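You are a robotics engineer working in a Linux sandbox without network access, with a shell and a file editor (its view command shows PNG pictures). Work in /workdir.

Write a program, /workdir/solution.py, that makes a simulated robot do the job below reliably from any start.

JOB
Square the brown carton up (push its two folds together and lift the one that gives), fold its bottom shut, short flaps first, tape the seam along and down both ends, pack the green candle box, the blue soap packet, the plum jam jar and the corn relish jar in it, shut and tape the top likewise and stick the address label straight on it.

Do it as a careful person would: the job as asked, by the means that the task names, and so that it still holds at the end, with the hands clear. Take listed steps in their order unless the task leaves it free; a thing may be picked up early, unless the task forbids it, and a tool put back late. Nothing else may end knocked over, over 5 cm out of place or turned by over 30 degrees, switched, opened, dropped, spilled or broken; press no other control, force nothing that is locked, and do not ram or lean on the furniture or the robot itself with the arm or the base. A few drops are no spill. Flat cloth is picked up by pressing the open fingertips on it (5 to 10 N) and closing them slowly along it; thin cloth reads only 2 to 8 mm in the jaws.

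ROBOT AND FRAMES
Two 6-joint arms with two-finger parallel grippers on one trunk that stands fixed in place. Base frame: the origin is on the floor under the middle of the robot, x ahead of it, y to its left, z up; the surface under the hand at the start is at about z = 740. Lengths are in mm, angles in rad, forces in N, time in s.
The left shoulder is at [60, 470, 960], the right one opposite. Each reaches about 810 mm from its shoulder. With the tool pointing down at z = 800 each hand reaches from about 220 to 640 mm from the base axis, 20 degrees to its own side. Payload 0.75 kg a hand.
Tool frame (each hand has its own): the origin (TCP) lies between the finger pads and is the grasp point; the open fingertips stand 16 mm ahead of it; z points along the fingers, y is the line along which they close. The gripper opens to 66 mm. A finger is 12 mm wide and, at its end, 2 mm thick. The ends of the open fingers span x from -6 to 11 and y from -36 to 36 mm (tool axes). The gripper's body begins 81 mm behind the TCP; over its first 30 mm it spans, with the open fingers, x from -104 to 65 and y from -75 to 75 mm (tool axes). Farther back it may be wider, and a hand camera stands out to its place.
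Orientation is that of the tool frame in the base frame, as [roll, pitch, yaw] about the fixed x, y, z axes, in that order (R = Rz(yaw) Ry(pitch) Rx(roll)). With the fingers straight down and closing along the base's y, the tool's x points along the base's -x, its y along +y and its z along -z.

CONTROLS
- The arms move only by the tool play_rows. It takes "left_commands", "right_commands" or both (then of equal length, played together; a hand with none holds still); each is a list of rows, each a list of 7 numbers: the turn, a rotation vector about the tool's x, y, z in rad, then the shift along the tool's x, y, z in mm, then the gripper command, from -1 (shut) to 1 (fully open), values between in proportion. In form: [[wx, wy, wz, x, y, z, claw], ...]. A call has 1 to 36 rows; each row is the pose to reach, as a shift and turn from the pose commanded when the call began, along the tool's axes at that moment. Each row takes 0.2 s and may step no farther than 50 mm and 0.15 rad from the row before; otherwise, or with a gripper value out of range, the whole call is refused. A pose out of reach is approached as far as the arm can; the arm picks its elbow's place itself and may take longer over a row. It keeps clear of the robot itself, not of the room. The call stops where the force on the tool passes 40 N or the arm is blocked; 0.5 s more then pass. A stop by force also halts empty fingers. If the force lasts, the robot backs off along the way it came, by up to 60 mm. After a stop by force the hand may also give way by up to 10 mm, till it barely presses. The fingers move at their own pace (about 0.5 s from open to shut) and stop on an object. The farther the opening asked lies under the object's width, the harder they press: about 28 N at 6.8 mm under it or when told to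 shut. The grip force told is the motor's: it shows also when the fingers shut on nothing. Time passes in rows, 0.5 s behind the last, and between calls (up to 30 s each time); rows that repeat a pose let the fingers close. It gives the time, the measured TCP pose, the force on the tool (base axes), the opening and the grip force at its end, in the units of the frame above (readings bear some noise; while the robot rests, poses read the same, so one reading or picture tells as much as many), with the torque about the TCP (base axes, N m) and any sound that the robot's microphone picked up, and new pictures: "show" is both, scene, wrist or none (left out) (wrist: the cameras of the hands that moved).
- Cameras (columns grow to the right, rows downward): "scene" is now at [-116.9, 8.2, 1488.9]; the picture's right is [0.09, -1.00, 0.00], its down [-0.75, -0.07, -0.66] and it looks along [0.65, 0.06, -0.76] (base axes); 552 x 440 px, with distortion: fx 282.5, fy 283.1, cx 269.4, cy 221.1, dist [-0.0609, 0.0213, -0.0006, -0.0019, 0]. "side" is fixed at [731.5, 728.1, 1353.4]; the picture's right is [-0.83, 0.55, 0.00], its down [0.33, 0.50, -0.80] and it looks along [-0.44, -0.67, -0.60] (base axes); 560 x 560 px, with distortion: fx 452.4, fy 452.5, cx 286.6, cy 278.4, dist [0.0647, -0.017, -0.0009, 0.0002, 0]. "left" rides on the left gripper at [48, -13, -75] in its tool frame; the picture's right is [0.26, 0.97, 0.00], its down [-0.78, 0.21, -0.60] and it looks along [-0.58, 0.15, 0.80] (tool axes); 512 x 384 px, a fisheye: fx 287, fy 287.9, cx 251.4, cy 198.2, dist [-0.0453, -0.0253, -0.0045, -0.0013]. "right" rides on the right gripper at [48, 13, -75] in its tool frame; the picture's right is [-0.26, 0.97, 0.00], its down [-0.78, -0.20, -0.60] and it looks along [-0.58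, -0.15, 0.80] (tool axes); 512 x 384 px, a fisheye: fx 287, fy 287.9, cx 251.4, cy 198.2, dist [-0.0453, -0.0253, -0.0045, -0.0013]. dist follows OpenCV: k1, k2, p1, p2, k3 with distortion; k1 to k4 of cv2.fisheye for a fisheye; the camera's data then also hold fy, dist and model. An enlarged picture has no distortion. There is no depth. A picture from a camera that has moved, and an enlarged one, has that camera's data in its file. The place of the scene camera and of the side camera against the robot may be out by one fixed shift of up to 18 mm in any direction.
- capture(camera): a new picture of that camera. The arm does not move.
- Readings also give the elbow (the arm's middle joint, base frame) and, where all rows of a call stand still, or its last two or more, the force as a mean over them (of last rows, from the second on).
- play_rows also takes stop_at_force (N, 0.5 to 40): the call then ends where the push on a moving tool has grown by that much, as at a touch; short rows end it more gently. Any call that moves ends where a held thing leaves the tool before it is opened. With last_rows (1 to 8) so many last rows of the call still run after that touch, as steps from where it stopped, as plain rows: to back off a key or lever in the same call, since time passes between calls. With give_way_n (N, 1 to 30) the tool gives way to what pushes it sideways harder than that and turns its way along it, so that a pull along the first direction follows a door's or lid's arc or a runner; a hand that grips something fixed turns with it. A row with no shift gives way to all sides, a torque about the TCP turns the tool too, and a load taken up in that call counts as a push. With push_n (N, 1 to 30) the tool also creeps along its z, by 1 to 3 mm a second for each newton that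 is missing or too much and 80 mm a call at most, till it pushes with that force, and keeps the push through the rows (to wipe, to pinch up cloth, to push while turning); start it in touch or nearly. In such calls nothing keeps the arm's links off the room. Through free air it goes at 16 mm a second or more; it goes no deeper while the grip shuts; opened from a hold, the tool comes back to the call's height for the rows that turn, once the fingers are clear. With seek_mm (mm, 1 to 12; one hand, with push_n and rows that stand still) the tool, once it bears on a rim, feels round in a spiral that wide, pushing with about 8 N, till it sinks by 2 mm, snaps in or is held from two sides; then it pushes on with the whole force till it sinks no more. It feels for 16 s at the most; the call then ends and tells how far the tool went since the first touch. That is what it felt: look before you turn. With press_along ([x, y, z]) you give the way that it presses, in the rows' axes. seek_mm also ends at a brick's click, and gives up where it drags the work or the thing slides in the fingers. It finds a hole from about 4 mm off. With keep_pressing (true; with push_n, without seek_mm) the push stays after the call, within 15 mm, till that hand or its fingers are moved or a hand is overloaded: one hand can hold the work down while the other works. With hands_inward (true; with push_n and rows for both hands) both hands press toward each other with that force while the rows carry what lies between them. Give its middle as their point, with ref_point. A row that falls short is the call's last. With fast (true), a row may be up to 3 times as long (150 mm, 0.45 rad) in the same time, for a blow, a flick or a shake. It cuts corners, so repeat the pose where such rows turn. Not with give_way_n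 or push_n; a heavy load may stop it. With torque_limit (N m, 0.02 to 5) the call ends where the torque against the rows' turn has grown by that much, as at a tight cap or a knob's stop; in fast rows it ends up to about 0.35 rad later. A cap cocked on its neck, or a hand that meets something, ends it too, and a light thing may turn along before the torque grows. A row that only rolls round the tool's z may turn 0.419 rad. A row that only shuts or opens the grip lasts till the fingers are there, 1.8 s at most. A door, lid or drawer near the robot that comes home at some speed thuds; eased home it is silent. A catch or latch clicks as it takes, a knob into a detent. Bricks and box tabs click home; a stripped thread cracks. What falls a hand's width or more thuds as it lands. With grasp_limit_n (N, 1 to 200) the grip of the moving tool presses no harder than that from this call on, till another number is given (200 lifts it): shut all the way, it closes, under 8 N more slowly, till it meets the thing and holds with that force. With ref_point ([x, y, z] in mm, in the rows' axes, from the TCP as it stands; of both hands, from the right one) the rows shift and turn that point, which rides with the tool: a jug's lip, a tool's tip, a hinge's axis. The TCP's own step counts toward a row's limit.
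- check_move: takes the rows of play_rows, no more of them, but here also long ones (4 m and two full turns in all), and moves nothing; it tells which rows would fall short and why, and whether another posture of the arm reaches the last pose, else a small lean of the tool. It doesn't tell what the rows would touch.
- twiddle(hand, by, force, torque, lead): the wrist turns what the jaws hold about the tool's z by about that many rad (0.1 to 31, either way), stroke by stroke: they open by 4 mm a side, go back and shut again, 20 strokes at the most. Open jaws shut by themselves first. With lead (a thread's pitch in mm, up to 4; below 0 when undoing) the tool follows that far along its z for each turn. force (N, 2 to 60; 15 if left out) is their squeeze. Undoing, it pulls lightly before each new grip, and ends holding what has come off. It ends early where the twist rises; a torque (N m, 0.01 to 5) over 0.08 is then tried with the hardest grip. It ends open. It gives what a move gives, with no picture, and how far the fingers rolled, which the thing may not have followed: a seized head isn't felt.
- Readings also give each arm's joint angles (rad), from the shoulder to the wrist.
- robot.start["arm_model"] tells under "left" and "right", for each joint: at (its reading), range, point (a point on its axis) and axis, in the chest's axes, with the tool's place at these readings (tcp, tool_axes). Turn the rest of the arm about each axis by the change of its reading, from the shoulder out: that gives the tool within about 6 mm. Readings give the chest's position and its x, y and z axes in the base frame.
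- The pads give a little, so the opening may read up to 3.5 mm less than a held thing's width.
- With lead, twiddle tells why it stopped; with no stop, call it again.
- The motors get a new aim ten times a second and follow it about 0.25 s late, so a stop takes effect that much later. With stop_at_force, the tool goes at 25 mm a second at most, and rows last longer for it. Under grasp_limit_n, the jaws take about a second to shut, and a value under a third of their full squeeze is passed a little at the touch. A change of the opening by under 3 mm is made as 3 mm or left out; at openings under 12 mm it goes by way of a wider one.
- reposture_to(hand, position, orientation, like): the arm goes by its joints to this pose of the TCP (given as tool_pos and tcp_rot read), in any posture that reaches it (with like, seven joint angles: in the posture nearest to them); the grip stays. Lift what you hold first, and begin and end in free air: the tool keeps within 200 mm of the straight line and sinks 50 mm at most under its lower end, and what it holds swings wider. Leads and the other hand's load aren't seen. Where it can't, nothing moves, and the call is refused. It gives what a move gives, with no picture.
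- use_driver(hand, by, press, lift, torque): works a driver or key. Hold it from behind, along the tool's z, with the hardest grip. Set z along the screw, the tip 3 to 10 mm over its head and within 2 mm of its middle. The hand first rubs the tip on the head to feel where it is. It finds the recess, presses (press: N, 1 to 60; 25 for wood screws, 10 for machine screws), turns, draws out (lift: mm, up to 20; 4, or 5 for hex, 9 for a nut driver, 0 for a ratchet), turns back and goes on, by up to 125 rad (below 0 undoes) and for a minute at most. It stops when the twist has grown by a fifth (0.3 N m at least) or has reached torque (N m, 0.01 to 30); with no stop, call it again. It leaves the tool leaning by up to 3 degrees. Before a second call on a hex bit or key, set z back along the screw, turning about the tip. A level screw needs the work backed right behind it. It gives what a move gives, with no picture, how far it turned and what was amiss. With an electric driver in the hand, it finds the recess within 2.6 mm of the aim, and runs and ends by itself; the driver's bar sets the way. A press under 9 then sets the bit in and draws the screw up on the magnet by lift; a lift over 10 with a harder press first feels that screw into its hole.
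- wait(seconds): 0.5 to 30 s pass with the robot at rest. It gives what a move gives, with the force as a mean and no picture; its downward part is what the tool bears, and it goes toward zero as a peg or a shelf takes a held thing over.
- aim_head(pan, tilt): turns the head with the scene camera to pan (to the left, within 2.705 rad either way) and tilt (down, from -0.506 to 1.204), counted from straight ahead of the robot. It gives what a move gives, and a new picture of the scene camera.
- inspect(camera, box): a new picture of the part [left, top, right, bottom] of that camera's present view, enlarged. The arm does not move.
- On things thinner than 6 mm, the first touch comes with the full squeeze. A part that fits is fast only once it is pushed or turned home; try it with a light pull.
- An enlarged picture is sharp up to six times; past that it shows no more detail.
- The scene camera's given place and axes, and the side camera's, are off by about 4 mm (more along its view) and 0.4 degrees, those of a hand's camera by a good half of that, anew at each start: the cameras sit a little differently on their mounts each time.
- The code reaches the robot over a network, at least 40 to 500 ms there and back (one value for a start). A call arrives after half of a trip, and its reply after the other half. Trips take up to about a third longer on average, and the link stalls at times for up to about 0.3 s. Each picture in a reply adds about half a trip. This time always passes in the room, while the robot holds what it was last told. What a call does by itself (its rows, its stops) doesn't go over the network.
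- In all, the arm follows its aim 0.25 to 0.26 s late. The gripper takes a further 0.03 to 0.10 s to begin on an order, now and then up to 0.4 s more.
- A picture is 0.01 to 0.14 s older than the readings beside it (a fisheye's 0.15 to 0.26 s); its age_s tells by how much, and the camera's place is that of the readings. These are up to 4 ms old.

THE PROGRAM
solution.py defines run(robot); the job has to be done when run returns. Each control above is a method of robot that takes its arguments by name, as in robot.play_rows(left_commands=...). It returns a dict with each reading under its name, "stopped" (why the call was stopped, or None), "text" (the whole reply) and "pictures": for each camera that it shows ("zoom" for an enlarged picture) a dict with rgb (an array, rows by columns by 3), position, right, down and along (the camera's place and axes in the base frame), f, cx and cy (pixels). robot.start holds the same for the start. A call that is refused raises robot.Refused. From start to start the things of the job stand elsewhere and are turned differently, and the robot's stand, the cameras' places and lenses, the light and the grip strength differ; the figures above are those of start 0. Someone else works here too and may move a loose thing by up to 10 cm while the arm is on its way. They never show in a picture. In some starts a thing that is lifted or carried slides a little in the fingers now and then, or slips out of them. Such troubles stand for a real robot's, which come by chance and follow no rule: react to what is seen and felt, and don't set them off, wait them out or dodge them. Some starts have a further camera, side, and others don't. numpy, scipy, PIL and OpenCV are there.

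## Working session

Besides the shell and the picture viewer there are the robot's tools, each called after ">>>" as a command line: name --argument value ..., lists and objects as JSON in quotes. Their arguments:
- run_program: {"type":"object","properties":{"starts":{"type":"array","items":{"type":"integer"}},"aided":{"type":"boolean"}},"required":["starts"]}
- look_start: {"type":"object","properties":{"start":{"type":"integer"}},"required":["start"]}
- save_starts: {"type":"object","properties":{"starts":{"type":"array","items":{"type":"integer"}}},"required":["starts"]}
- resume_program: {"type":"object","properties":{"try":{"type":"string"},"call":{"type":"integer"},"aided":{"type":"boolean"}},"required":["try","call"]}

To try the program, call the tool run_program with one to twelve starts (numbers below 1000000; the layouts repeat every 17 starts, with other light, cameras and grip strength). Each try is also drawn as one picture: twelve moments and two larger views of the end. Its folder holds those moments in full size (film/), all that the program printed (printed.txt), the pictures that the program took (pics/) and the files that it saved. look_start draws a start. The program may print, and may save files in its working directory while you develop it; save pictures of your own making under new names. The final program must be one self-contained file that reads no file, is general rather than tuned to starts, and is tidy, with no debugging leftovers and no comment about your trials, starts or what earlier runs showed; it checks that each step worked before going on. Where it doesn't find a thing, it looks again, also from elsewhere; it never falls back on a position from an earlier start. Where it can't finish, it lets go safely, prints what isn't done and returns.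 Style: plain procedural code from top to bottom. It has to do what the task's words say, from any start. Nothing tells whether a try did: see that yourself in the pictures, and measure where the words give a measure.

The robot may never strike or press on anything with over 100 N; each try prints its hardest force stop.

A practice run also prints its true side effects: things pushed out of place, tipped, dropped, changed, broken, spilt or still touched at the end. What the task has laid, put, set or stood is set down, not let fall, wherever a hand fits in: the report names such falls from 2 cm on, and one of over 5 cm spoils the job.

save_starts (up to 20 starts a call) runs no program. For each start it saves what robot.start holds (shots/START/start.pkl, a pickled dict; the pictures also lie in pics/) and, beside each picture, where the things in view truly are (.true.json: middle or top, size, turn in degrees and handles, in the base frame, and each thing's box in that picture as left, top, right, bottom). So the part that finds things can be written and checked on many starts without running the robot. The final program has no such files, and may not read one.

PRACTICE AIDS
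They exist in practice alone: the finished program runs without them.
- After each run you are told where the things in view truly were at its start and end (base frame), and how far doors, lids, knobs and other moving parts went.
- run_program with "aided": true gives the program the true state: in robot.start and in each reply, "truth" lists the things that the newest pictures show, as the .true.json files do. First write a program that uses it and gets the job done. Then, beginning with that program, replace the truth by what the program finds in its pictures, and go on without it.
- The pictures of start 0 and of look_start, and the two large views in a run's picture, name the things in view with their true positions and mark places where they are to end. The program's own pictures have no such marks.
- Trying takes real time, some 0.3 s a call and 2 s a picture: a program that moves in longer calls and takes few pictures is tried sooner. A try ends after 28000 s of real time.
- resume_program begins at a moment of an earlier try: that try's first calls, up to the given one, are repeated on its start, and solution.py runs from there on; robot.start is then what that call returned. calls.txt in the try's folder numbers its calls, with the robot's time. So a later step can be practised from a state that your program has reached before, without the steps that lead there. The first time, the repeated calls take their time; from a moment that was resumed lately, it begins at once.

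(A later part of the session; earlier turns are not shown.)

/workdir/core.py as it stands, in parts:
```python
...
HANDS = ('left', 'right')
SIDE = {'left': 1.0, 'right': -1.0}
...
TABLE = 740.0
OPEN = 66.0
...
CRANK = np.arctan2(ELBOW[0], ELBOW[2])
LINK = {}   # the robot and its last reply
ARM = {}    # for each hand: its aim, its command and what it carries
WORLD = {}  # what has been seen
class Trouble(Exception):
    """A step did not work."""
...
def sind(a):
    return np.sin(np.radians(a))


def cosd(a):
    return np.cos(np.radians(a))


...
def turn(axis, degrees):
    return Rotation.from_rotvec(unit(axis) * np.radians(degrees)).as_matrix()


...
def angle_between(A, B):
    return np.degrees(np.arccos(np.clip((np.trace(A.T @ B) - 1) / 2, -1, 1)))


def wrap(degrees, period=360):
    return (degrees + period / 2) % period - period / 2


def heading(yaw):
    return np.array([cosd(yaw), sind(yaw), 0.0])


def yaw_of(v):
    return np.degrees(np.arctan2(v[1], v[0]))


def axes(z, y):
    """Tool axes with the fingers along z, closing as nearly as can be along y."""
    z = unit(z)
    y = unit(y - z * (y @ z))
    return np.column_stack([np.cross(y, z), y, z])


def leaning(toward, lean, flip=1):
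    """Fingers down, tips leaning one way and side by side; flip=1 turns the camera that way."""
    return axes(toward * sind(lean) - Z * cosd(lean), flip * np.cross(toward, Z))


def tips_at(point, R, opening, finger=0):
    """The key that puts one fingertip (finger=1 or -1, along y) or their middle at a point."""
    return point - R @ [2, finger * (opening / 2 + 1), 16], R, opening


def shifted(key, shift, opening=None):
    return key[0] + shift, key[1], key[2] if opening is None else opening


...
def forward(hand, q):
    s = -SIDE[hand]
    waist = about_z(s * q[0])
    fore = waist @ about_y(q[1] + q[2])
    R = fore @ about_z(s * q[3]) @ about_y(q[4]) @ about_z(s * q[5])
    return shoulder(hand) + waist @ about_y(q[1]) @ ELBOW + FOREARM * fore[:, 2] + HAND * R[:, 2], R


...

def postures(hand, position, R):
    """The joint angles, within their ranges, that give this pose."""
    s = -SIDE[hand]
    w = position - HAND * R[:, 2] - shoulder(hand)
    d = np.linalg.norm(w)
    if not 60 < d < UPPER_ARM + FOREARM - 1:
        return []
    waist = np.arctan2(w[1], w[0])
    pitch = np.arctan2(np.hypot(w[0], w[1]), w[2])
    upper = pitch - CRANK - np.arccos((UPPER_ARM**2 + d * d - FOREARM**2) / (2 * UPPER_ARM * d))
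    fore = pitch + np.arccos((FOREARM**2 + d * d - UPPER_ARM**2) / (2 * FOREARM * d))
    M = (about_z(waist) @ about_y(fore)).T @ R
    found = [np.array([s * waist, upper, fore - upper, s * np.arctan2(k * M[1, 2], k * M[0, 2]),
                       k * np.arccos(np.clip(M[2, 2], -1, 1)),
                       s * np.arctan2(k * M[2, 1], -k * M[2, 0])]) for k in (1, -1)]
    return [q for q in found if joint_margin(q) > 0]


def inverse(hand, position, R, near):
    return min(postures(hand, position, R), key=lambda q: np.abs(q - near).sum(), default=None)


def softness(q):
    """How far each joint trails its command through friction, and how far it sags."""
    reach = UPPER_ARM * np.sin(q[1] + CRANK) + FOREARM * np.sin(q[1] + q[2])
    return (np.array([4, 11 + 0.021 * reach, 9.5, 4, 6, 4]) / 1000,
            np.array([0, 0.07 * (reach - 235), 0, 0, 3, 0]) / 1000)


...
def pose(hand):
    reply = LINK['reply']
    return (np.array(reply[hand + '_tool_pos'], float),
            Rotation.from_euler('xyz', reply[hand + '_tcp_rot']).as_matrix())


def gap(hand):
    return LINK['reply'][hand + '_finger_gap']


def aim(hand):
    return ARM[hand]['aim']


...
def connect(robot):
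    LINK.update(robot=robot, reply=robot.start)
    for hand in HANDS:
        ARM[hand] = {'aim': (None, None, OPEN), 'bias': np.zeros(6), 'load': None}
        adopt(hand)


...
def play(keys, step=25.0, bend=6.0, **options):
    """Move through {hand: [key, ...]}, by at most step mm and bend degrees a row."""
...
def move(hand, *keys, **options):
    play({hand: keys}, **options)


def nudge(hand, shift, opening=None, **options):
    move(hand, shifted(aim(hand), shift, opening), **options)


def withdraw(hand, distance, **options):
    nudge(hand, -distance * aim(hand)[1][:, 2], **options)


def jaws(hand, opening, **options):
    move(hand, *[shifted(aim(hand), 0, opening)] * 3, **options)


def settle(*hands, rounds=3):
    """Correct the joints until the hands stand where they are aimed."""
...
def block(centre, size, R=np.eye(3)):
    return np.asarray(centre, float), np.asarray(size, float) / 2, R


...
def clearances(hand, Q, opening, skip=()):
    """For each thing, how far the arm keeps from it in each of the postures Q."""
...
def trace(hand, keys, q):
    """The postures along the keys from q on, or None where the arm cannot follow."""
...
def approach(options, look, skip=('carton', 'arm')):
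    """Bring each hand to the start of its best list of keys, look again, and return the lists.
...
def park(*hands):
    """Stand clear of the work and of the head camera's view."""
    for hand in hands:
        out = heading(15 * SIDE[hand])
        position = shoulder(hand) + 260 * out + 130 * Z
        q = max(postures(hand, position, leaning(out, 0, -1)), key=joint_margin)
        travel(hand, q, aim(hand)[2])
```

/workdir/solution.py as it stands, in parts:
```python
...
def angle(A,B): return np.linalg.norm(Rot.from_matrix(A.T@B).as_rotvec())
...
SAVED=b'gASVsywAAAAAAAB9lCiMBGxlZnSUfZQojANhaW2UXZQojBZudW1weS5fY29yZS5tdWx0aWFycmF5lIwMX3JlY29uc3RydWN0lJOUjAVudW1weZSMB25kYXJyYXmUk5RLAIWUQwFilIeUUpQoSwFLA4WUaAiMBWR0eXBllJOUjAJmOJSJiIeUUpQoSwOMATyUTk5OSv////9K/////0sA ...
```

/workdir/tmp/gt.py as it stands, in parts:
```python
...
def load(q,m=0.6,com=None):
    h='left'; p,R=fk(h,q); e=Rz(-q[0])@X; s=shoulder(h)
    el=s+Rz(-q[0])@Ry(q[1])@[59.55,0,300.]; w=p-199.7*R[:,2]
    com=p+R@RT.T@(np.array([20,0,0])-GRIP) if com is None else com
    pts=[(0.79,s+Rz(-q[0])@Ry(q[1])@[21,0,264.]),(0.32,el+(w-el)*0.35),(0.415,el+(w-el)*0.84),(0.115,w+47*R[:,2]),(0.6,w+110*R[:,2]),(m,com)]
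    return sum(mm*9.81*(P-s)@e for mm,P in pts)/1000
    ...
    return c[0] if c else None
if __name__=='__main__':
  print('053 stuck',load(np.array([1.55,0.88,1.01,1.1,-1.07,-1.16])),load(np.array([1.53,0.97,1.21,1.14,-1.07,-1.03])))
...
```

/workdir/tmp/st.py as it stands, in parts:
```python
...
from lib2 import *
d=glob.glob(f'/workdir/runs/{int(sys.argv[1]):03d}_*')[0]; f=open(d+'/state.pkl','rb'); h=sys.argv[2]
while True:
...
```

```bash
cd /workdir && cat > model.py <<'E'


# --------------------------------------------------------------- the carton
# Carton axes: u runs along the long walls (away from the right arm), n across them
# (toward the left arm). A point (a, b, c) is counted from the middle of the upper opening.

LONG, SHORT, HIGH, FLAP, CARD = 240.0, 170.0, 101.0, 85.0, 3.5
RIM = {'standing': TABLE + FLAP + HIGH + 1, 'upright': TABLE + HIGH + 2}
GOODS = {'green candle box': (100, 40, 40), 'blue soap packet': (70, 45, 30),
         'plum jam jar': (52, 52, 67), 'corn relish jar': (52, 52, 67)}


def box_axes():
    u = WORLD['box']['u']
    return u, np.cross(Z, u)


def set_box(**changes):
    """Note how the carton is: its state, its middle on the table, u and the walls' angle."""
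    box = WORLD.setdefault('box', {})
    box.update(changes)
    box['middle'] = np.r_[box['middle'][:2], TABLE]
    u, n = box_axes()
    length = LONG + SHORT * abs(cosd(box['wall'])) + 2 * CARD
    width = SHORT * sind(box['wall']) + 2 * CARD
    if box['state'] == 'lying':
        size = np.array([length, HIGH + 2 * FLAP, width])
    else:
        size = np.array([length, width, RIM[box['state']] - TABLE + box.get('flaps_up', FLAP)])
        size[1] += 2 * box.get('spread', 0)
    WORLD['blocks']['carton'] = block(box['middle'] + Z * size[2] / 2, size, np.c_[u, n, Z])


def at(a, b, c):
    u, n = box_axes()
    return WORLD['box']['middle'] + a * u + b * n + (RIM[WORLD['box']['state']] - TABLE + c) * Z


def where(point):
    return np.array([*box_axes(), Z]) @ (point - at(0, 0, 0))


def on_long_flap(side, a, r, fold):
    """A point on a long flap's outer face, r from its crease; side=1 is the left arm's side."""
    return at(a, side * (SHORT / 2 + 1 - r * sind(fold) + 2 * cosd(fold)),
              r * cosd(fold) + 2 * sind(fold))


def on_short_flap(end, b, r, fold):
    """A point on a short flap's outer face, r from its crease; end=1 is the far end."""
    return at(end * (LONG / 2 - r * sind(fold) + 2 * cosd(fold)), b,
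              r * cosd(fold) + 2 * sind(fold) - 4)


def slanting(azimuth, lean, flip):
    """Fingers down, their tips leaning the way that is turned from u toward n by azimuth."""
    return leaning(turn(Z, azimuth) @ WORLD['box']['u'], lean, flip)
E
cat > work1.py <<'E'


# ------------------------------------------------- squaring and standing up

STATION_YAW = 35.0


def left_fold_keys(walls, share, tilt, offset):
    """The shut left fingers follow the left fold, then creep up the left wall."""
    u, n = box_axes()
    keys = []
    for wall in walls:
        height = np.interp(wall, [45, 65, 100], [-3, 10, 28])
        squeeze = np.interp(wall, [20, 70], [10, 0])
        along = ((LONG + SHORT) / 2 + 1 - squeeze - share * SHORT * (1 - cosd(wall)) + CARD * sind(wall)
                 - max(0, height - CARD) * np.tan(np.radians(90 - max(wall, 45))))
        R = turn(u, -tilt) @ leaning(-u, max(10, wall - 56), 1)
        keys.append((WORLD['box']['middle'] + along * u + offset * n + height * Z - R @ [11, 0, 16], R, 0))
    return keys


def right_fold_keys(walls, share, lean, offset, flip):
    """The right fold rides between the open right fingers: one behind it, one on top."""
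    u, n = box_axes()
    R = axes(u * sind(lean) - Z * cosd(lean), flip * u)
    drop, keys = OPEN * sind(lean), []
    for wall in walls:
        squeeze = np.interp(wall, [20, 70], [10, 0])
        press = np.interp(wall, [70, 95, 125], [0, 7, 3])
        top = SHORT * sind(wall) + 2 * CARD
        height = max(top - drop, 0.5 + 0.6 * SHORT * sind(min(wall, 15))) - press
        inward = (top - height - CARD) * np.tan(np.radians(min(lean, 90 - wall)))
        along = (SHORT * (1 - cosd(wall)) - share * SHORT * (1 - cosd(min(wall, 100)))
                 - (LONG + SHORT) / 2 - 1 - CARD * sind(wall) + squeeze + inward)
        keys.append(tips_at(WORLD['box']['middle'] + along * u + offset * n + height * Z, R, OPEN, -flip))
    return keys


def square_up():
    """Push the folds together and lift the right one; bend the walls past square to set them."""
    rise, beyond = np.arange(0, 101, 4), np.arange(104, 129, 4)
    lefts = [(share, tilt, offset) for share in (0.8, 0.5, 0.2) for tilt in (0, 15, 30)
             for offset in (0, 30, -30)]
    rights = [(lean, offset, flip) for lean in (25, 18) for offset in (0, 30, -30) for flip in (1, -1)]
    left = lefts[choose('left', [left_fold_keys(rise[::5], *k) for k in lefts], ('carton', 'arm', 'table'))[0]]
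    share = left[0]
    right = rights[choose('right', [right_fold_keys([0, 8, 30, 60, 90, 128], share, *k) for k in rights],
                          ('carton', 'arm', 'table'))[0]]

    def options(hand):
        keys = left_fold_keys(rise, *left) if hand == 'left' else right_fold_keys(rise, share, *right)
        out = 24 * SIDE[hand] * WORLD['box']['u']
        return [[shifted(keys[0], out + 50 * Z), shifted(keys[0], out + 12 * Z), *keys]]

    keys = approach({h: lambda h=h: options(h) for h in HANDS}, look_at_carton)
    play({h: k[1:2] for h, k in keys.items()})
    settle(*HANDS)
    feel(HANDS, -Z, 30)
    fix = {h: Z * (pose(h)[0] - k[2][0])[2] for h, k in keys.items()}
    fix['left'] -= 3 * Z
    play({h: [shifted(k[2], fix[h] + 22 * SIDE[h] * WORLD['box']['u']), shifted(k[2], fix[h])]
          for h, k in keys.items()}, step=5)
    play({h: [shifted(key, fix[h]) for key in k[3:]] for h, k in keys.items()}, step=14)
    note('arc')
    u, n = box_axes()
    move('left', shifted(aim('left'), 15 * u + 10 * Z), shifted(aim('left'), 90 * u + 110 * Z), step=20)
    move('right', *[shifted(k, fix['right']) for k in right_fold_keys([*beyond, 120], share, *right)], step=12)
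    front = WORLD['box']['middle'] + (SHORT / 2 - share * SHORT * (1 - cosd(100))) * u
    set_box(middle=front - SHORT / 2 * cosd(120) * u, wall=120)
    look_at_carton()
    if WORLD['box']['wall'] < 100:
        raise Trouble('the carton did not open')


def upper_wall():
    """The middle of the lying carton's upper wall."""
    box = WORLD['box']
    return (box['middle'] - SHORT / 2 * cosd(box['wall']) * box['u']
            + (SHORT * sind(box['wall']) + 1.5 * CARD) * Z)


def carrying_keys(slant, offset, flip):
    """Pinch the upper bottom flap, then carry the carton, bottom up, to the station."""
    u, n = box_axes()
    start, goal = upper_wall(), WORLD['station']

    def key(wall, M, bent, opening):
        flap, normal = M @ [0, cosd(bent), sind(bent)], M @ [0, -sind(bent), cosd(bent)]
        point = wall + M @ [offset, HIGH / 2, 0] + (FLAP - 17) * flap
        return point, axes(M[:, 0] * sind(slant) - flap * cosd(slant), flip * normal), opening

    lying = np.c_[u, n, Z]
    pinch = key(start, lying, 16, OPEN)
    keys = [shifted(pinch, -55 * pinch[1][:, 2] - 16 * Z), shifted(pinch, -12 * Z), shifted(pinch, 0, 0)]
    for t, height in ((0, 125), (0.15, 160), (0.3, 185), (0.5, 195), (0.75, 190), (1, 170), (1, 134)):
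        M = turn(Z, (STATION_YAW - yaw_of(u)) * t) @ turn(u, 90 * t) @ lying
        middle = (start + (goal - start) * t) * [1, 1, 0] + (TABLE + height) * Z
        keys.append(key(middle + M @ [-20 * t, 0, SHORT / 2], M, 16 + 10 * min(1, 2 * t), 0))
    return keys + [shifted(keys[-1], 0, OPEN), shifted(keys[-1], -55 * keys[-1][1][:, 2], OPEN)]


def stand_up():
    """The left hand keeps the carton open while the right one takes it and stands it up."""
    def holding():
        point = upper_wall() + 75 * WORLD['box']['u']
        keys = [tips_at(point, slanting(azimuth, lean, flip), 0) for azimuth in (180, 210, 240)
                for lean in (25, 40) for flip in (1, -1)]
        return [[shifted(k, 45 * Z), shifted(k, -3 * Z), shifted(k, 60 * Z)] for k in keys]

    held = approach({'left': holding}, look_at_carton, ('carton',))['left']
    move('left', held[1], step=12)
    nudge('right', 45 * Z - 15 * WORLD['box']['u'], step=12)
    look_at_carton()
    if WORLD['box']['wall'] < 95:
        raise Trouble('the carton fell shut again')
    keys = approach({'right': lambda: [carrying_keys(slant, offset, flip) for slant in (35, 45, 25)
                                       for offset in (0, -35) for flip in (1, -1)]}, look_at_carton)['right']
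    move('right', keys[1], step=15)
    move('right', keys[2], keys[2], keys[2], step=5)
    note('pinched')
    if not 1 < gap('right') < 7:
        raise Trouble('the flap is not between the fingers')
    move('left', held[2], step=20)
    park('left')
    move('right', *keys[3:-3], step=22)
    note('hanging')
    move('right', keys[-3], step=8)
    jaws('right', OPEN)
    move('right', keys[-1], step=15)
    set_box(state='standing', middle=WORLD['station'], u=heading(STATION_YAW), wall=72)
    look_at_carton()


# --------------------------------------------------------- folding the flaps

def front_wall():
    """The middle of the front wall's upper crease, also while the carton is askew."""
    wall = WORLD['box']['wall']
    return at((SHORT / 2 + 2) * cosd(wall), (SHORT / 2 + 2) * sind(wall), 0)


def pinching_keys(lean, flip):
    """Pinch the front flap from above and draw the carton into its place."""
    def key(crease, u, opening):
        R = axes(-Z * cosd(lean) - u * sind(lean), flip * np.cross(Z, u))
        return tips_at(crease + 40 * u + 61 * Z, R, opening)

    u = heading(STATION_YAW)
    place = WORLD['station'] + (SHORT / 2 + 2) * np.cross(Z, u) + (RIM['standing'] - TABLE - 1) * Z
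    pinch = key(front_wall(), WORLD['box']['u'], OPEN)
    return [shifted(pinch, 55 * Z), pinch, shifted(pinch, 0, 0), key(place, u, 0)]


def squaring_keys(lean):
    """Push the near flap beside the pinched wall: the carton comes square and the flap folds in."""
    u, n = box_axes()

    def key(wall, inward, height, opening, across):
        back = -u * cosd(wall) - n * sind(wall)
        out = np.cross(back, Z)
        point = front_wall() - (LONG / 2 + 2) * u + across * back + (2 - inward) * out + (height - 2) * Z
        return tips_at(point, leaning(-out, lean, -1), opening)

    wall = min(WORLD['box']['wall'], 90)
    steps = ((0, 36, 3, 52, 50), (15, 42, 6, 52, 50), (30, 50, 8, 52, 50), (45, 55, 8, 40, 58),
             (60, 55, 6, 28, 68), (75, 52, 4, 16, 78), (90, 48, 2, 0, 80), (105, 46, 0, 0, 80))
    return [key(wall - 8, -25, 36, 52, 50), key(wall, 0, 36, 52, 50)] + [
        key(90, r * sind(fold) + more, r * cosd(fold), opening, across)
        for fold, r, more, opening, across in steps]


def creasing_keys(end, first, last, roll, flip):
    """Astride an end wall, one finger folds the short flap in and squeezes it against the wall.

    Bent that far, the flap springs back only to level.
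    """
    u, n = box_axes()
    R = axes(-(Z * cosd(roll) + n * sind(roll)) * cosd(24) - end * u * sind(24), flip * end * u)
    steps = ((0, 66, 66), (25, 62, 66), (45, 56, 66), (70, 50, 66), (90, 48, 66), (110, 48, 66),
             (125, 47, 58), (140, 44, 44), (155, 40, 26), (165, 38, 15), (170, 38, 8))
    keys = [tips_at(on_short_flap(end, 0, r, fold), R, opening, -flip)
            for fold, r, opening in steps if first <= fold <= last]
    return [shifted(keys[0], 20 * end * u + 8 * Z)] + keys


def crease(hand, end, first, last=170):
    keys = approach({hand: lambda: [creasing_keys(end, first, last, roll, flip)
                                    for roll in (0, 10, 20, 30, -10) for flip in (1, -1)]},
                    look_at_carton)[hand]
    move(hand, *keys[1:], keys[-1], step=6)
    note('creased')
    move(hand, *keys[-2:0:-1], step=10)
    nudge(hand, 15 * end * WORLD['box']['u'] + 45 * Z)


def fold_bottom_short_flaps():
    keys = approach({'left': lambda: [pinching_keys(lean, flip) for lean in (0, 10, 20) for flip in (1, -1)]},
                    look_at_carton)['left']
    move('left', keys[1], step=15)
    jaws('left', 0)
    if not 1 < gap('left') < 7:
        raise Trouble('the front flap is not between the fingers')
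    move('left', keys[3], step=12)
    u = heading(STATION_YAW)
    set_box(middle=WORLD['station'] - SHORT / 2 * cosd(WORLD['box']['wall']) * u, u=u)
    look_at_carton()
    keys = approach({'right': lambda: [squaring_keys(lean) for lean in (55, 50)]}, look_at_carton)['right']
    move('right', *keys[1:], step=6)
    settle('right')
    set_box(middle=WORLD['station'], wall=88)
    look_at_carton()
    if WORLD['box']['wall'] < 83:
        raise Trouble('the carton is not square')
    R = aim('right')[1]
    move('right', tips_at(on_short_flap(-1, 0, 48, 80), R, 0), tips_at(on_short_flap(-1, 0, 52, 50), R, 10),
         tips_at(at(-128, 0, 48), R, 40), tips_at(at(-140, 0, 10), R, 56), tips_at(at(-136, 0, -22), R, 56),
         tips_at(at(-127, 0, -22), R, 56), step=14)
    jaws('left', OPEN)
    nudge('left', 60 * Z)
    crease('left', 1, 0)
    withdraw('right', 30)
    crease('right', -1, 25)
    look_at_carton()


FOLDS = ((0, 0), (15, 12), (30, 22), (50, 26), (70, 28), (90, 30), (90, 50), (90, 70), (90, 90))


def front_flap_keys(lean, flip):
    R = slanting(-90, lean, flip)
    keys = [tips_at(on_long_flap(1, 88, 62, fold), R, 0) for fold, _ in FOLDS]
    return [shifted(keys[0], 25 * box_axes()[1])] + keys[:5] + [shifted(k, -4 * Z) for k in keys[5:]]


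def back_flap_keys(azimuth, lean, flip):
    """One open finger folds the back flap; the other comes to rest on the front flap."""
    R = slanting(azimuth, lean, flip)
    keys = [tips_at(on_long_flap(-1, 80, 58, fold), R, OPEN, flip) for _, fold in FOLDS]
    return [shifted(keys[0], -40 * R[:, 2] - 15 * box_axes()[1])] + keys + [shifted(keys[-1], -7 * Z)]


def fold_long_flaps():
    keys = approach({'left': lambda: [front_flap_keys(lean, flip) for lean in (40, 45) for flip in (1, -1)],
                     'right': lambda: [back_flap_keys(40, lean, flip) for lean in (45, 50) for flip in (1, -1)]},
                    look_at_carton)
    play({h: k[1:] for h, k in keys.items()}, step=7)
    note('folded')
    n = box_axes()[1]
    move('left', shifted(aim('left'), 20 * n + 40 * Z), shifted(aim('left'), 100 * n + 100 * Z))
    set_box(flaps_up=0)
    look_at_carton()


def survey():
    WORLD['blocks'] = {}
    park(*HANDS)
    look_at_table()
    middle = WORLD['box']['middle']
    WORLD['station'] = np.array([np.clip(middle[0] - 55, 365, 392), 5, TABLE])
E
cat > dev.py <<'E'


# ================= development harness (never in the final program) =================
import pickle, base64, traceback
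np.set_printoptions(precision=1, suppress=True, linewidth=200)
DRY = globals().get('DRY', False)
def log(*a):
    if DRY: print(*a)
    else:
        with open('log.txt', 'a') as f: print(f"[{LINK.get('calls',0)} {LINK['reply']['time']}]", *a, file=f)
def save_state():
    if DRY: return
    with open('state.pkl', 'ab') as f: pickle.dump((LINK['calls'], pickle.dumps((ARM, {k: v for k, v in WORLD.items() if k != 'truth'}))), f)
class Counting:
    def __init__(s, robot): s._r = robot
    def __getattr__(s, n):
        f = getattr(s._r, n)
        if n in ('start', 'Refused'): return f
        def call(**kw):
            r = f(**kw); LINK['calls'] += 1
            for t in r.get('truth', []): WORLD.setdefault('truth', {})[t['name']] = t
            x = [l[:170] for l in r['text'].split('\n') if l.startswith(('stopped', 'heard')) or 'leant' in l or 'out of reach' in l]
            if x: log('!!', x)
            if r.get('pictures') and 'truth' in r and not DRY:
                with open('truth.pkl', 'ab') as g: pickle.dump((LINK['calls'], LINK.get('stage'), r['truth'], {h: (r[h+'_joint angles'], r[h+'_finger_gap']) for h in HANDS}, dict(WORLD.get('box', {}))), g)
            return r
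        return call
def note(tag):
    if DRY: return
    log(tag, *[f"{h[0]}: e={pose(h)[0]-aim(h)[0]} ae={angle_between(pose(h)[1],aim(h)[1]):.1f} gap={gap(h)}" for h in HANDS])
_choose = choose
def choose(hand, options, skip=('carton', 'arm'), held=False):
    i, q = _choose(hand, options, skip, held); keys = options[i]; Q = trace(hand, keys, q)
    c = clearances(hand, Q, max(k[2] for k in keys), skip); c = {n: round(v.min()) for n, v in c.items() if v.min() < 15 and n != 'table'}
    m = min(map(joint_margin, Q)); b = np.abs(Q[:, 4]).min()
    if not DRY or c or m < 0.1 or b < 0.1 or Q[:,2].min()-CRANK<0.25 or globals().get('VERBOSE'): log(f"   {LINK.get('stage')} {hand} option {i}/{len(options)} margin {m:.2f} q4 {b:.2f} elbow {Q[:,2].min()-CRANK:.2f}", c)
    return i, q
def true_carton():
    T = WORLD['truth']; t = T['brown carton']; seen = {t['name']: t for t in LINK['last_truth']}
    s = ' '.join(''.join(w[0] for w in n.split()[2:]) + f"={v['now']:.0f}" for n, v in sorted(seen.items()) if n.startswith('brown carton') and 'now' in v)
    ws = [abs(k - seen['brown carton ' + w + ' wall']['now']) for w, k in (('left', 0), ('right', 0), ('back', 180)) if 'brown carton ' + w + ' wall' in seen]
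    wall = ws[0] if ws else WORLD['box']['wall']; u = -heading(t['yaw']); c = np.array(t['centre'])
    lying = t['tilt'] < 45
    if lying: middle = c - SHORT / 2 * cosd(wall) * u
    elif u @ heading(STATION_YAW) > 0: middle = c - SHORT / 2 * (u * cosd(wall) + np.cross(Z, u) * sind(wall))
    else: u = -u; middle = c - SHORT / 2 * (-u * cosd(wall) + np.cross(Z, u) * sind(wall))
    return middle, u, wall, f"tilt={t['tilt']} z={t['foot_top_z']} " + s
def set_things(names):
    T = WORLD['truth']
    for n in names:
        if n not in T: continue
        t = T[n]; R = turn(Z, t['yaw']); WORLD.setdefault('things', {})[n] = (np.array(t['centre']), t['yaw'])
        if n == 'address label': WORLD['blocks']['feeder'] = block(np.array(t['centre']) + R @ [0, 14, -37], [120, 142, 78], R)
        else: WORLD['blocks'][n] = block(t['centre'], t['size'], R)
def project(pic, P):
    d = np.asarray(P, float) - pic['position']; x, y, z = d @ pic['right'], d @ pic['down'], d @ pic['along']
    return np.stack([pic['cx'] + pic['f'] * x / z, pic['cy'] + pic['f'] * y / z], -1)
def zoom_on(P, half, camera='scene'):
    pic = WORLD['views'][camera]; c = project(pic, P); w = half * pic['f'] / np.linalg.norm(P - pic['position']); k = 440 / 552 if camera == 'scene' else 1
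    r = LINK['robot'].inspect(camera=camera, box=[int(max(0, c[0] - w)), int(max(0, c[1] - w * k)), int(min(551, c[0] + w)), int(min(439, c[1] + w * k))])
    LINK['last_truth'] = r.get('truth', []); return r
def look_at_table():
    r = LINK['robot'].aim_head(pan=0.0, tilt=0.9); LINK['last_truth'] = r['truth']
    WORLD['views'] = {c: {k: v for k, v in p.items() if k != 'rgb'} for c, p in {**LINK['robot'].start['pictures'], **r['pictures']}.items()}
    set_things([*GOODS, 'red tape gun', 'address label']); middle, u, wall, s = true_carton()
    set_box(state='lying', middle=middle, u=u, wall=0)
    if not DRY: zoom_on(np.array([420, 330, 760.]), 300); zoom_on(WORLD['things']['address label'][0], 150)
def look_at_carton():
    if DRY: return
    zoom_on(WORLD['blocks']['carton'][0], 290); middle, u, wall, s = true_carton(); box = WORLD['box']
    log(f"look {middle[:2]} yaw {yaw_of(u):.0f} wall {wall:.0f} (off {(middle-box['middle'])[:2]} {wrap(yaw_of(u)-yaw_of(box['u'])):.0f} {wall-box['wall']:.0f})", s)
    set_box(middle=middle, u=u, wall=wall); set_things([n for n in GOODS if n in WORLD['blocks']])
def run(robot):
    LINK['calls'] = globals().get('CALLS', 0); connect(Counting(robot))
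    WORLD['truth'] = {t['name']: t for t in robot.start.get('truth', [])}
    if 'SAVED' in globals():
        a, w = pickle.loads(base64.b64decode(SAVED)); ARM.update(a); WORLD.update(w)
    for stage in STAGES:
        LINK['stage'] = stage
        if not DRY: log('=====', stage); save_state()
        try: eval(stage if '(' in stage else stage + '()')
        except Trouble as e:
            print('TROUBLE in', stage, e, [f.name+':'+str(f.lineno) for f in traceback.extract_tb(e.__traceback__)[2:]]); log('TROUBLE', e); return
    if not DRY: log('===== end'); save_state(); print('done', LINK['reply']['time'])
E
cat > mk.py <<'E'
"""mk.py FIRST LAST [TRY_FOLDER] : solution.py for the stages FIRST..LAST (resumed at FIRST from that try)"""
import sys,pickle,base64,glob,re,os
ALL=[l.strip() for l in open('stages.txt') if l.strip()]
def source(extra=''):
    return ''.join(open(f).read() for f in ['core.py','model.py']+sorted(glob.glob('work?.py'))+['dev.py'])+(open('exp.py').read() if os.path.exists('exp.py') else '')+extra
if __name__=='__main__':
    a,b=sys.argv[1:3]; i=ALL.index(a); stages=ALL[i:ALL.index(b)+1] if b in ALL else b.split(';')
    extra=f'\nSTAGES={stages!r}\n'
    if len(sys.argv)>3:
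        d=glob.glob(f'runs/{int(sys.argv[3]):03d}_*')[0]; marks=[l for l in open(d+'/log.txt') if '=====' in l]
        line=[l for l in marks if l.split('===== ')[1].strip()==a] or [marks[-1]]
        call=int(line[0][1:].split()[0]); f=open(d+'/state.pkl','rb')
        while True:
            s=pickle.load(f)
            if s[0]==call: break
        extra+=f'CALLS={call}\nSAVED={base64.b64encode(s[1])!r}\n'; print('resume',os.path.basename(d),'call',call,line[0].strip())
    open('solution.py','w').write(source(extra))
E
printf 'survey\nsquare_up\nstand_up\nfold_bottom_short_flaps\nfold_long_flaps\n' > stages.txt
cat > dry.py <<'E'
"""Kinematics-only stand-in: dry.py [-v] START... (all stages)"""
import sys,pickle,json,glob,time,numpy as np
from scipy.spatial.transform import Rotation as Rot
import core as K, mk
class Fake:
    class Refused(Exception): pass
    def __init__(s,n):
        s.start=pickle.load(open(f'shots/{n}/start.pkl','rb')); T={}
        for f in glob.glob(f'shots/{n}/pics/*.true.json'):
            for t in json.load(open(f))['things']: T[t['name']]=t
        if 'red tape gun' not in T:
            c,y={4:((480,370),-82),9:((640,330),-82),13:((610,450),-82),14:((560,390),-60),16:((570,470),-82)}[n]
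            T['red tape gun']={'name':'red tape gun','centre':[*c,769],'size':[307,125,58],'yaw':y}
        s.start['truth']=list(T.values()); s.r=dict(s.start); s.calls=0; s.pics=0
        s.cmd={h:(np.array(s.r[h+'_tool_pos']),Rot.from_euler('xyz',s.r[h+'_tcp_rot']).as_matrix()) for h in K.HANDS}
        s.q={h:np.delete(np.array(s.r[h+'_joint angles']),2) for h in K.HANDS}; s.qc={h:s.q[h].copy() for h in K.HANDS}
    def out(s,dt=0.1):
        s.calls+=1; s.r=dict(s.r); s.r['time']=round(s.r['time']+dt,1); s.r['stopped']=None; s.r['text']=''; return s.r
    def play_rows(s,**kw):
        r=s.out(0)
        for h in K.HANDS:
            rows=kw.get(h+'_commands')
            if not rows: continue
            assert len(rows)<=36
            p0,R0=s.cmd[h]
            for row in rows:
                p=p0+R0@row[3:6]; R=R0@Rot.from_rotvec(row[:3]).as_matrix(); q=K.inverse(h,p,R,s.qc[h])
                if q is None: print('DRY: out of reach',s.M['LINK']['stage'],h,p); continue
                if np.abs(q-s.qc[h]).max()>0.7: print('DRY: jump',s.M['LINK']['stage'],h,p,(q-s.qc[h]).round(2).tolist())
                s.qc[h]=q; w,sag=K.softness(q); s.q[h]=np.clip(s.q[h],q+sag-w,q+sag+w)
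            s.cmd[h]=(p,R); pm,Rm=K.forward(h,s.q[h])
            r[h+'_tool_pos']=pm.tolist(); r[h+'_tcp_rot']=Rot.from_matrix(Rm).as_euler('xyz').tolist()
            r[h+'_joint angles']=np.insert(s.q[h],2,0).tolist(); r[h+'_finger_gap']=max(33*(1+rows[-1][6]),2.5); n=len(rows)
        r['time']=round(r['time']+0.2*n+0.6,1)
        return r
    def wait(s,seconds): return s.out(seconds)
    def capture(s,camera): return s.out()
    def inspect(s,camera,box): return s.out()
    def aim_head(s,pan,tilt): return s.out()
def one(n):
    import io,contextlib
    buf=io.StringIO()
    with contextlib.redirect_stdout(buf):
        t=time.time(); R=Fake(n); M={'DRY':True,'VERBOSE':'-v' in sys.argv}; exec(compile(mk.source(f'\nSTAGES={mk.ALL!r}\n'),'sol','exec'),M); R.M=M
        def feel(hands,direction,reach,**kw): M['play']({h:[M['shifted'](M['aim'](h),12*direction)] for h in hands})
        M['feel']=feel; M['run'](R)
    return f"--- {n}: {R.calls} calls {R.r['time']} s, cpu {time.time()-t:.0f}\n"+buf.getvalue()
if __name__=='__main__':
    from multiprocessing import Pool
    starts=[int(a) for a in sys.argv[1:] if a[0]!='-'] or range(17)
    with Pool(2) as P:
        for s in P.imap(one,starts): print(s,end='')
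E
export OMP_NUM_THREADS=1 OPENBLAS_NUM_THREADS=1; time python3 dry.py -v 3
```

```text
--- 3: 54 calls 158.5 s, cpu 1
   square_up left option 1/27 margin 0.39 q4 0.53 elbow 1.27 {'blue soap packet': 11}
   square_up right option 2/12 margin 0.72 q4 0.56 elbow 1.68 {}
   square_up left option 0/1 margin 0.39 q4 0.53 elbow 1.23 {'blue soap packet': 7}
   square_up right option 0/1 margin 0.72 q4 0.56 elbow 1.76 {}
   stand_up left option 2/12 margin 0.63 q4 0.77 elbow 1.17 {}
   stand_up right option 9/12 margin 0.74 q4 0.83 elbow 0.92 {'stand': -2}
   fold_bottom_short_flaps left option 0/6 margin 0.42 q4 1.53 elbow 0.77 {}
   fold_bottom_short_flaps right option 0/2 margin 0.93 q4 0.54 elbow 1.64 {}
   fold_bottom_short_flaps left option 5/10 margin 0.37 q4 1.16 elbow 0.50 {}
   fold_bottom_short_flaps right option 1/10 margin 0.60 q4 0.69 elbow 1.57 {}
   fold_long_flaps left option 0/4 margin 0.22 q4 0.39 elbow 1.60 {}
   fold_long_flaps right option 0/4 margin 0.67 q4 0.53 elbow 1.20 {}
real	0m1.755s
user	0m1.565s
sys	0m0.121s
```

```bash
cd /workdir && export OMP_NUM_THREADS=1 OPENBLAS_NUM_THREADS=1; python3 dry.py | cut -c1-150
```

```text
--- 0: 54 calls 159.5 s, cpu 1
   square_up left option 6/27 margin 0.51 q4 0.30 elbow 2.03 {'corn relish jar': 9}
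   square_up left option 0/1 margin 0.51 q4 0.30 elbow 2.00 {'corn relish jar': 9}
   stand_up right option 9/12 margin 0.65 q4 0.85 elbow 0.78 {'stand': -9}
--- 1: 55 calls 157.3 s, cpu 2
   square_up left option 1/27 margin 0.53 q4 0.53 elbow 1.61 {'blue soap packet': 11, 'corn relish jar': 11}
   square_up left option 0/1 margin 0.53 q4 0.53 elbow 1.59 {'blue soap packet': 7, 'corn relish jar': 10}
   stand_up right option 9/12 margin 0.58 q4 0.85 elbow 0.60 {'stand': -2}
--- 2: 42 calls 119.7 s, cpu 1
   square_up left option 2/27 margin 0.29 q4 0.60 elbow 1.03 {'blue soap packet': 7}
   square_up right option 9/12 margin 0.19 q4 0.63 elbow 1.49 {'feeder': 14}
   square_up left option 0/1 margin 0.29 q4 0.60 elbow 0.98 {'blue soap packet': 4}
   square_up right option 0/1 margin 0.20 q4 0.63 elbow 1.58 {'feeder': 12}
   stand_up right option 5/12 margin 0.11 q4 0.29 elbow 1.29 {'stand': 10}
TROUBLE in fold_bottom_short_flaps the left hand cannot reach [ 519.  107. 1034.] ['fold_bottom_short_flaps:737', 'crease:710', 'nudge:265', 'move:261
TROUBLE the left hand cannot reach [ 519.  107. 1034.]
--- 3: 54 calls 158.5 s, cpu 1
   square_up left option 1/27 margin 0.39 q4 0.53 elbow 1.27 {'blue soap packet': 11}
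   square_up left option 0/1 margin 0.39 q4 0.53 elbow 1.23 {'blue soap packet': 7}
   stand_up right option 9/12 margin 0.74 q4 0.83 elbow 0.92 {'stand': -2}
--- 4: 55 calls 162.5 s, cpu 1
   square_up right option 10/12 margin 0.57 q4 0.75 elbow 1.32 {'feeder': 5}
   square_up left option 0/1 margin 0.44 q4 0.32 elbow 1.51 {'blue soap packet': 14}
   square_up right option 0/1 margin 0.57 q4 0.75 elbow 1.39 {'feeder': 1}
   stand_up right option 3/12 margin 0.36 q4 0.49 elbow 1.31 {'stand': -8}multiprocessing.pool.RemoteTraceback: 
"""
Traceback (most recent call last):
  File "/workdir/dry.py", line 46, in one
    M['feel']=feel; M['run'](R)
                    ~~~~~~~~^^^
  File "sol", line 857, in run
  File "<string>", line 1, in <module>
  File "sol", line 774, in survey
  File "sol", line 841, in look_at_table
  File "sol", line 818, in true_carton
KeyError: 'box'
"""

The above exception was the direct cause of the following exception:

Traceback (most recent call last):
  File "/workdir/dry.py", line 52, in <module>
    for s in P.imap(one,starts): print(s,end='')
             ~~~~~~^^^^^^^^^^^^
KeyError: 'box'
```

```bash
cd /workdir && python3 - <<'E'
import re
s=open('dev.py').read()
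s=s.replace("wall = ws[0] if ws else WORLD['box']['wall']","wall = ws[0] if ws else WORLD.get('box',{'wall':0})['wall']")
open('dev.py','w').write(s)
s=open('work1.py').read()
s=s.replace("""    return [shifted(keys[0], 20 * end * u + 8 * Z)] + keys
""","""    way_out = [k for k in keys[:0:-1]] + [shifted(keys[1], 55 * Z - 15 * end * u)]
    return [shifted(keys[0], 20 * end * u + 8 * Z)] + keys + way_out
""")
s=s.replace("""    move(hand, *keys[1:], keys[-1], step=6)
    note('creased')
    move(hand, *keys[-2:0:-1], step=10)
    nudge(hand, 15 * end * WORLD['box']['u'] + 45 * Z)
""","""    half = len(keys) // 2 + 1
    move(hand, *keys[1:half], step=6)
    note('creased')
    move(hand, *keys[half:], step=10)
""")
open('work1.py','w').write(s)
E
export OMP_NUM_THREADS=1 OPENBLAS_NUM_THREADS=1; python3 dry.py | grep -v "option 0/1 " | cut -c1-170
```

```text
--- 0: 52 calls 157.5 s, cpu 2
   square_up left option 6/27 margin 0.51 q4 0.30 elbow 2.03 {'corn relish jar': 9}
   stand_up right option 9/12 margin 0.65 q4 0.85 elbow 0.78 {'stand': -9}
--- 1: 53 calls 155.3 s, cpu 2
   square_up left option 1/27 margin 0.53 q4 0.53 elbow 1.61 {'blue soap packet': 11, 'corn relish jar': 11}
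   stand_up right option 9/12 margin 0.58 q4 0.85 elbow 0.60 {'stand': -2}
--- 2: 52 calls 160.5 s, cpu 2
   square_up left option 2/27 margin 0.29 q4 0.60 elbow 1.03 {'blue soap packet': 7}
   square_up right option 9/12 margin 0.19 q4 0.63 elbow 1.49 {'feeder': 14}
   stand_up right option 5/12 margin 0.11 q4 0.29 elbow 1.29 {'stand': 10}
--- 3: 52 calls 156.5 s, cpu 2
   square_up left option 1/27 margin 0.39 q4 0.53 elbow 1.27 {'blue soap packet': 11}
   stand_up right option 9/12 margin 0.74 q4 0.83 elbow 0.92 {'stand': -2}
--- 4: 53 calls 160.5 s, cpu 2
   square_up right option 10/12 margin 0.57 q4 0.75 elbow 1.32 {'feeder': 5}
   stand_up right option 3/12 margin 0.36 q4 0.49 elbow 1.31 {'stand': -8}
--- 5: 52 calls 151.7 s, cpu 3
   stand_up right option 9/12 margin 0.59 q4 0.85 elbow 0.78 {'stand': -9}
--- 6: 53 calls 159.1 s, cpu 2
   square_up left option 1/27 margin 0.49 q4 0.38 elbow 1.48 {'blue soap packet': 9, 'corn relish jar': 8}
   stand_up right option 9/12 margin 0.78 q4 0.85 elbow 1.06 {'stand': -9}
--- 7: 52 calls 156.5 s, cpu 2
   stand_up right option 9/12 margin 0.67 q4 0.85 elbow 0.78 {'stand': -4}
--- 8: 17 calls 43.5 s, cpu 0
TROUBLE in stand_up the right hand cannot reach [ 317. -134.  908.] ['stand_up:633', 'approach:443', 'choose:810', 'choose:388']
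TROUBLE the right hand cannot reach [ 317. -134.  908.]
--- 9: 53 calls 156.7 s, cpu 1
   square_up left option 21/27 margin 0.17 q4 0.76 elbow 0.76 {'blue soap packet': 11}
--- 10: 52 calls 160.1 s, cpu 2
   square_up right option 9/12 margin 0.17 q4 0.59 elbow 1.48 {'feeder': -3}
--- 11: 53 calls 163.3 s, cpu 2
   square_up left option 2/27 margin 0.53 q4 0.34 elbow 1.62 {'corn relish jar': 7}
   square_up right option 9/12 margin 0.19 q4 0.53 elbow 1.64 {'feeder': -1}
   stand_up right option 9/12 margin 0.72 q4 0.84 elbow 0.93 {'stand': -9}
--- 12: 53 calls 154.9 s, cpu 1
   stand_up right option 9/12 margin 0.58 q4 0.85 elbow 0.61 {'stand': -6}
--- 13: 51 calls 150.1 s, cpu 1
   stand_up right option 9/12 margin 0.38 q4 0.88 elbow 0.45 {'stand': 1}
--- 14: 55 calls 171.3 s, cpu 2
   square_up left option 6/27 margin 0.30 q4 0.27 elbow 1.45 {'corn relish jar': 8}
   stand_up right option 1/12 margin 0.27 q4 0.47 elbow 1.21 {'stand': -9}
--- 15: 53 calls 160.5 s, cpu 3
   square_up left option 2/27 margin 0.44 q4 0.30 elbow 1.57 {'plum jam jar': 9, 'corn relish jar': 5}
   stand_up right option 3/12 margin 0.26 q4 0.43 elbow 1.30 {'stand': -7}
--- 16: 54 calls 163.9 s, cpu 2
   square_up left option 0/27 margin 0.60 q4 0.46 elbow 1.77 {'blue soap packet': 13}
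   stand_up right option 9/12 margin 0.57 q4 0.85 elbow 0.65 {'stand': -9}
```

```bash
cd /workdir && cat > tmp/dbg.py <<'E'
import sys; sys.path.insert(0,'/workdir'); import dry,mk,numpy as np
def upto(n,stage):
    R=dry.Fake(n); M={'DRY':True}; exec(compile(mk.source(f'\nSTAGES={mk.ALL[:mk.ALL.index(stage)] if stage in mk.ALL else mk.ALL!r}\n'),'sol','exec'),M); R.M=M
    def feel(hands,direction,reach,**kw): M['play']({h:[M['shifted'](M['aim'](h),12*direction)] for h in hands})
    M['feel']=feel; M['run'](R); np.set_printoptions(precision=2); return M
def follow(M,h,keys):
    for q in M['postures'](h,*keys[0][:2]):
        out=[]
        for k in keys:
            q2=M['inverse'](h,k[0],k[1],q)
            out.append(None if q2 is None else q2.round(2).tolist()); q=q if q2 is None else q2
        print(*out,sep='\n'); print()
E
python3 - <<'E'
import sys; sys.path.insert(0,'/workdir/tmp'); from dbg import *
M=upto(8,'stand_up'); print(M['WORLD']['box'])
for fl in (1,-1): follow(M,'right',M['carrying_keys'](35,0,fl)[:-2:2])
E
```

```text
{'state': 'lying', 'middle': array([468.43, -84.04, 740.  ]), 'u': array([-0.37,  0.93, -0.  ]), 'wall': 120}
[0.84, 0.25, 2.56, 2.94, 1.01, -1.34]
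[0.87, 0.32, 2.36, 2.96, 0.89, -1.33]
[0.98, 0.02, 2.03, 1.31, -0.1, 0.66]
[0.89, 0.29, 1.21, -0.04, 0.95, 2.66]
[0.64, 0.2, 1.61, -2.6, -0.73, -0.12]

[0.84, 0.25, 2.56, -0.2, -1.01, 1.8]
[0.87, 0.32, 2.36, -0.18, -0.89, 1.81]
[0.98, 0.02, 2.03, 1.31, -0.1, 0.66]
[0.89, 0.29, 1.21, -0.04, 0.95, 2.66]
[0.64, 0.2, 1.61, -2.6, -0.73, -0.12]

[0.84, 0.25, 2.56, 2.94, 1.01, 1.8]
[0.87, 0.32, 2.36, 2.96, 0.89, 1.81]
[0.98, 0.02, 2.03, -1.83, 0.1, 0.66]
[0.89, 0.29, 1.21, -0.04, 0.95, -0.49]
[0.64, 0.2, 1.61, 0.54, 0.73, -0.12]

[0.84, 0.25, 2.56, -0.2, -1.01, -1.34]
[0.87, 0.32, 2.36, -0.18, -0.89, -1.33]
[0.98, 0.02, 2.03, 1.31, -0.1, -2.48]
[0.89, 0.29, 1.21, -0.04, 0.95, -0.49]
[0.64, 0.2, 1.61, 0.54, 0.73, -0.12]
```

```bash
cd /workdir && python3 - <<'E'
s=open('work1.py').read()
s=s.replace("def carrying_keys(slant, offset, flip):","def carrying_keys(slant, offset, delay, flip):")
s=s.replace("""((0, 125), (0.15, 160), (0.3, 185), (0.5, 195), (0.75, 190), (1, 170), (1, 134)):
        M = turn(Z, (STATION_YAW - yaw_of(u)) * t) @""","""((0, 125), (0.05, 175), (0.15, 190), (0.3, 200), (0.5, 200), (0.75, 190), (1, 170), (1, 134)):
        M = turn(Z, (STATION_YAW - yaw_of(u)) * t**delay) @""")
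s=s.replace("""    keys = approach({'right': lambda: [carrying_keys(slant, offset, flip) for slant in (35, 45, 25)
                                       for offset in (0, -35) for flip in (1, -1)]}, look_at_carton)['right']""","""    ways = [(slant, offset, delay, flip) for slant in (35, 45, 25) for offset in (0, -35)
            for delay in (1, 0.5, 2) for flip in (1, -1)]
    keys = approach({'right': lambda: [carrying_keys(*way) for way in ways]}, look_at_carton)['right']""")
open('work1.py','w').write(s)
E
export OMP_NUM_THREADS=1 OPENBLAS_NUM_THREADS=1; python3 dry.py | grep -v "option 0/1 \|square_up" | cut -c1-170 | paste - - | cut -c1-200; python3 mk.py survey fold_long_flaps
```

```text
--- 0: 52 calls 157.9 s, cpu 2	   stand_up right option 25/36 margin 0.65 q4 0.85 elbow 0.76 {'stand': -9}
--- 1: 53 calls 156.7 s, cpu 2	   stand_up right option 1/36 margin 0.63 q4 0.59 elbow 0.89 {'stand': -3}
--- 2: 52 calls 160.7 s, cpu 2	   stand_up right option 15/36 margin 0.11 q4 0.35 elbow 1.24 {'stand': 10}
--- 3: 53 calls 161.3 s, cpu 2	   stand_up right option 1/36 margin 0.61 q4 0.59 elbow 1.13 {'stand': -3}
--- 4: 53 calls 160.9 s, cpu 2	   stand_up right option 7/36 margin 0.36 q4 0.49 elbow 1.31 {'stand': -8}
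--- 5: 52 calls 152.1 s, cpu 3	   stand_up right option 25/36 margin 0.59 q4 0.85 elbow 0.76 {'stand': -9}
--- 6: 53 calls 159.5 s, cpu 2	   stand_up right option 25/36 margin 0.78 q4 0.85 elbow 1.06 {'stand': -9}
--- 7: 53 calls 158.7 s, cpu 2	   stand_up right option 1/36 margin 0.71 q4 0.59 elbow 1.01 {'stand': -5}
--- 8: 53 calls 156.9 s, cpu 1	--- 9: 53 calls 157.1 s, cpu 2
--- 10: 52 calls 160.5 s, cpu 3	--- 11: 53 calls 163.7 s, cpu 2
   stand_up right option 25/36 margin 0.72 q4 0.85 elbow 0.92 {'stand': -9}	--- 12: 53 calls 156.5 s, cpu 2
   stand_up right option 1/36 margin 0.62 q4 0.59 elbow 0.90 {'stand': -7}	--- 13: 52 calls 155.5 s, cpu 2
   stand_up right option 1/36 margin 0.45 q4 0.63 elbow 0.80 {'stand': 0}	--- 14: 55 calls 171.7 s, cpu 2
   stand_up right option 1/36 margin 0.27 q4 0.48 elbow 1.21 {'stand': -9}	--- 15: 53 calls 160.9 s, cpu 3
   stand_up right option 7/36 margin 0.26 q4 0.43 elbow 1.28 {'stand': -7}	--- 16: 54 calls 164.3 s, cpu 2
   stand_up right option 25/36 margin 0.57 q4 0.85 elbow 0.62 {'stand': -9}	
```

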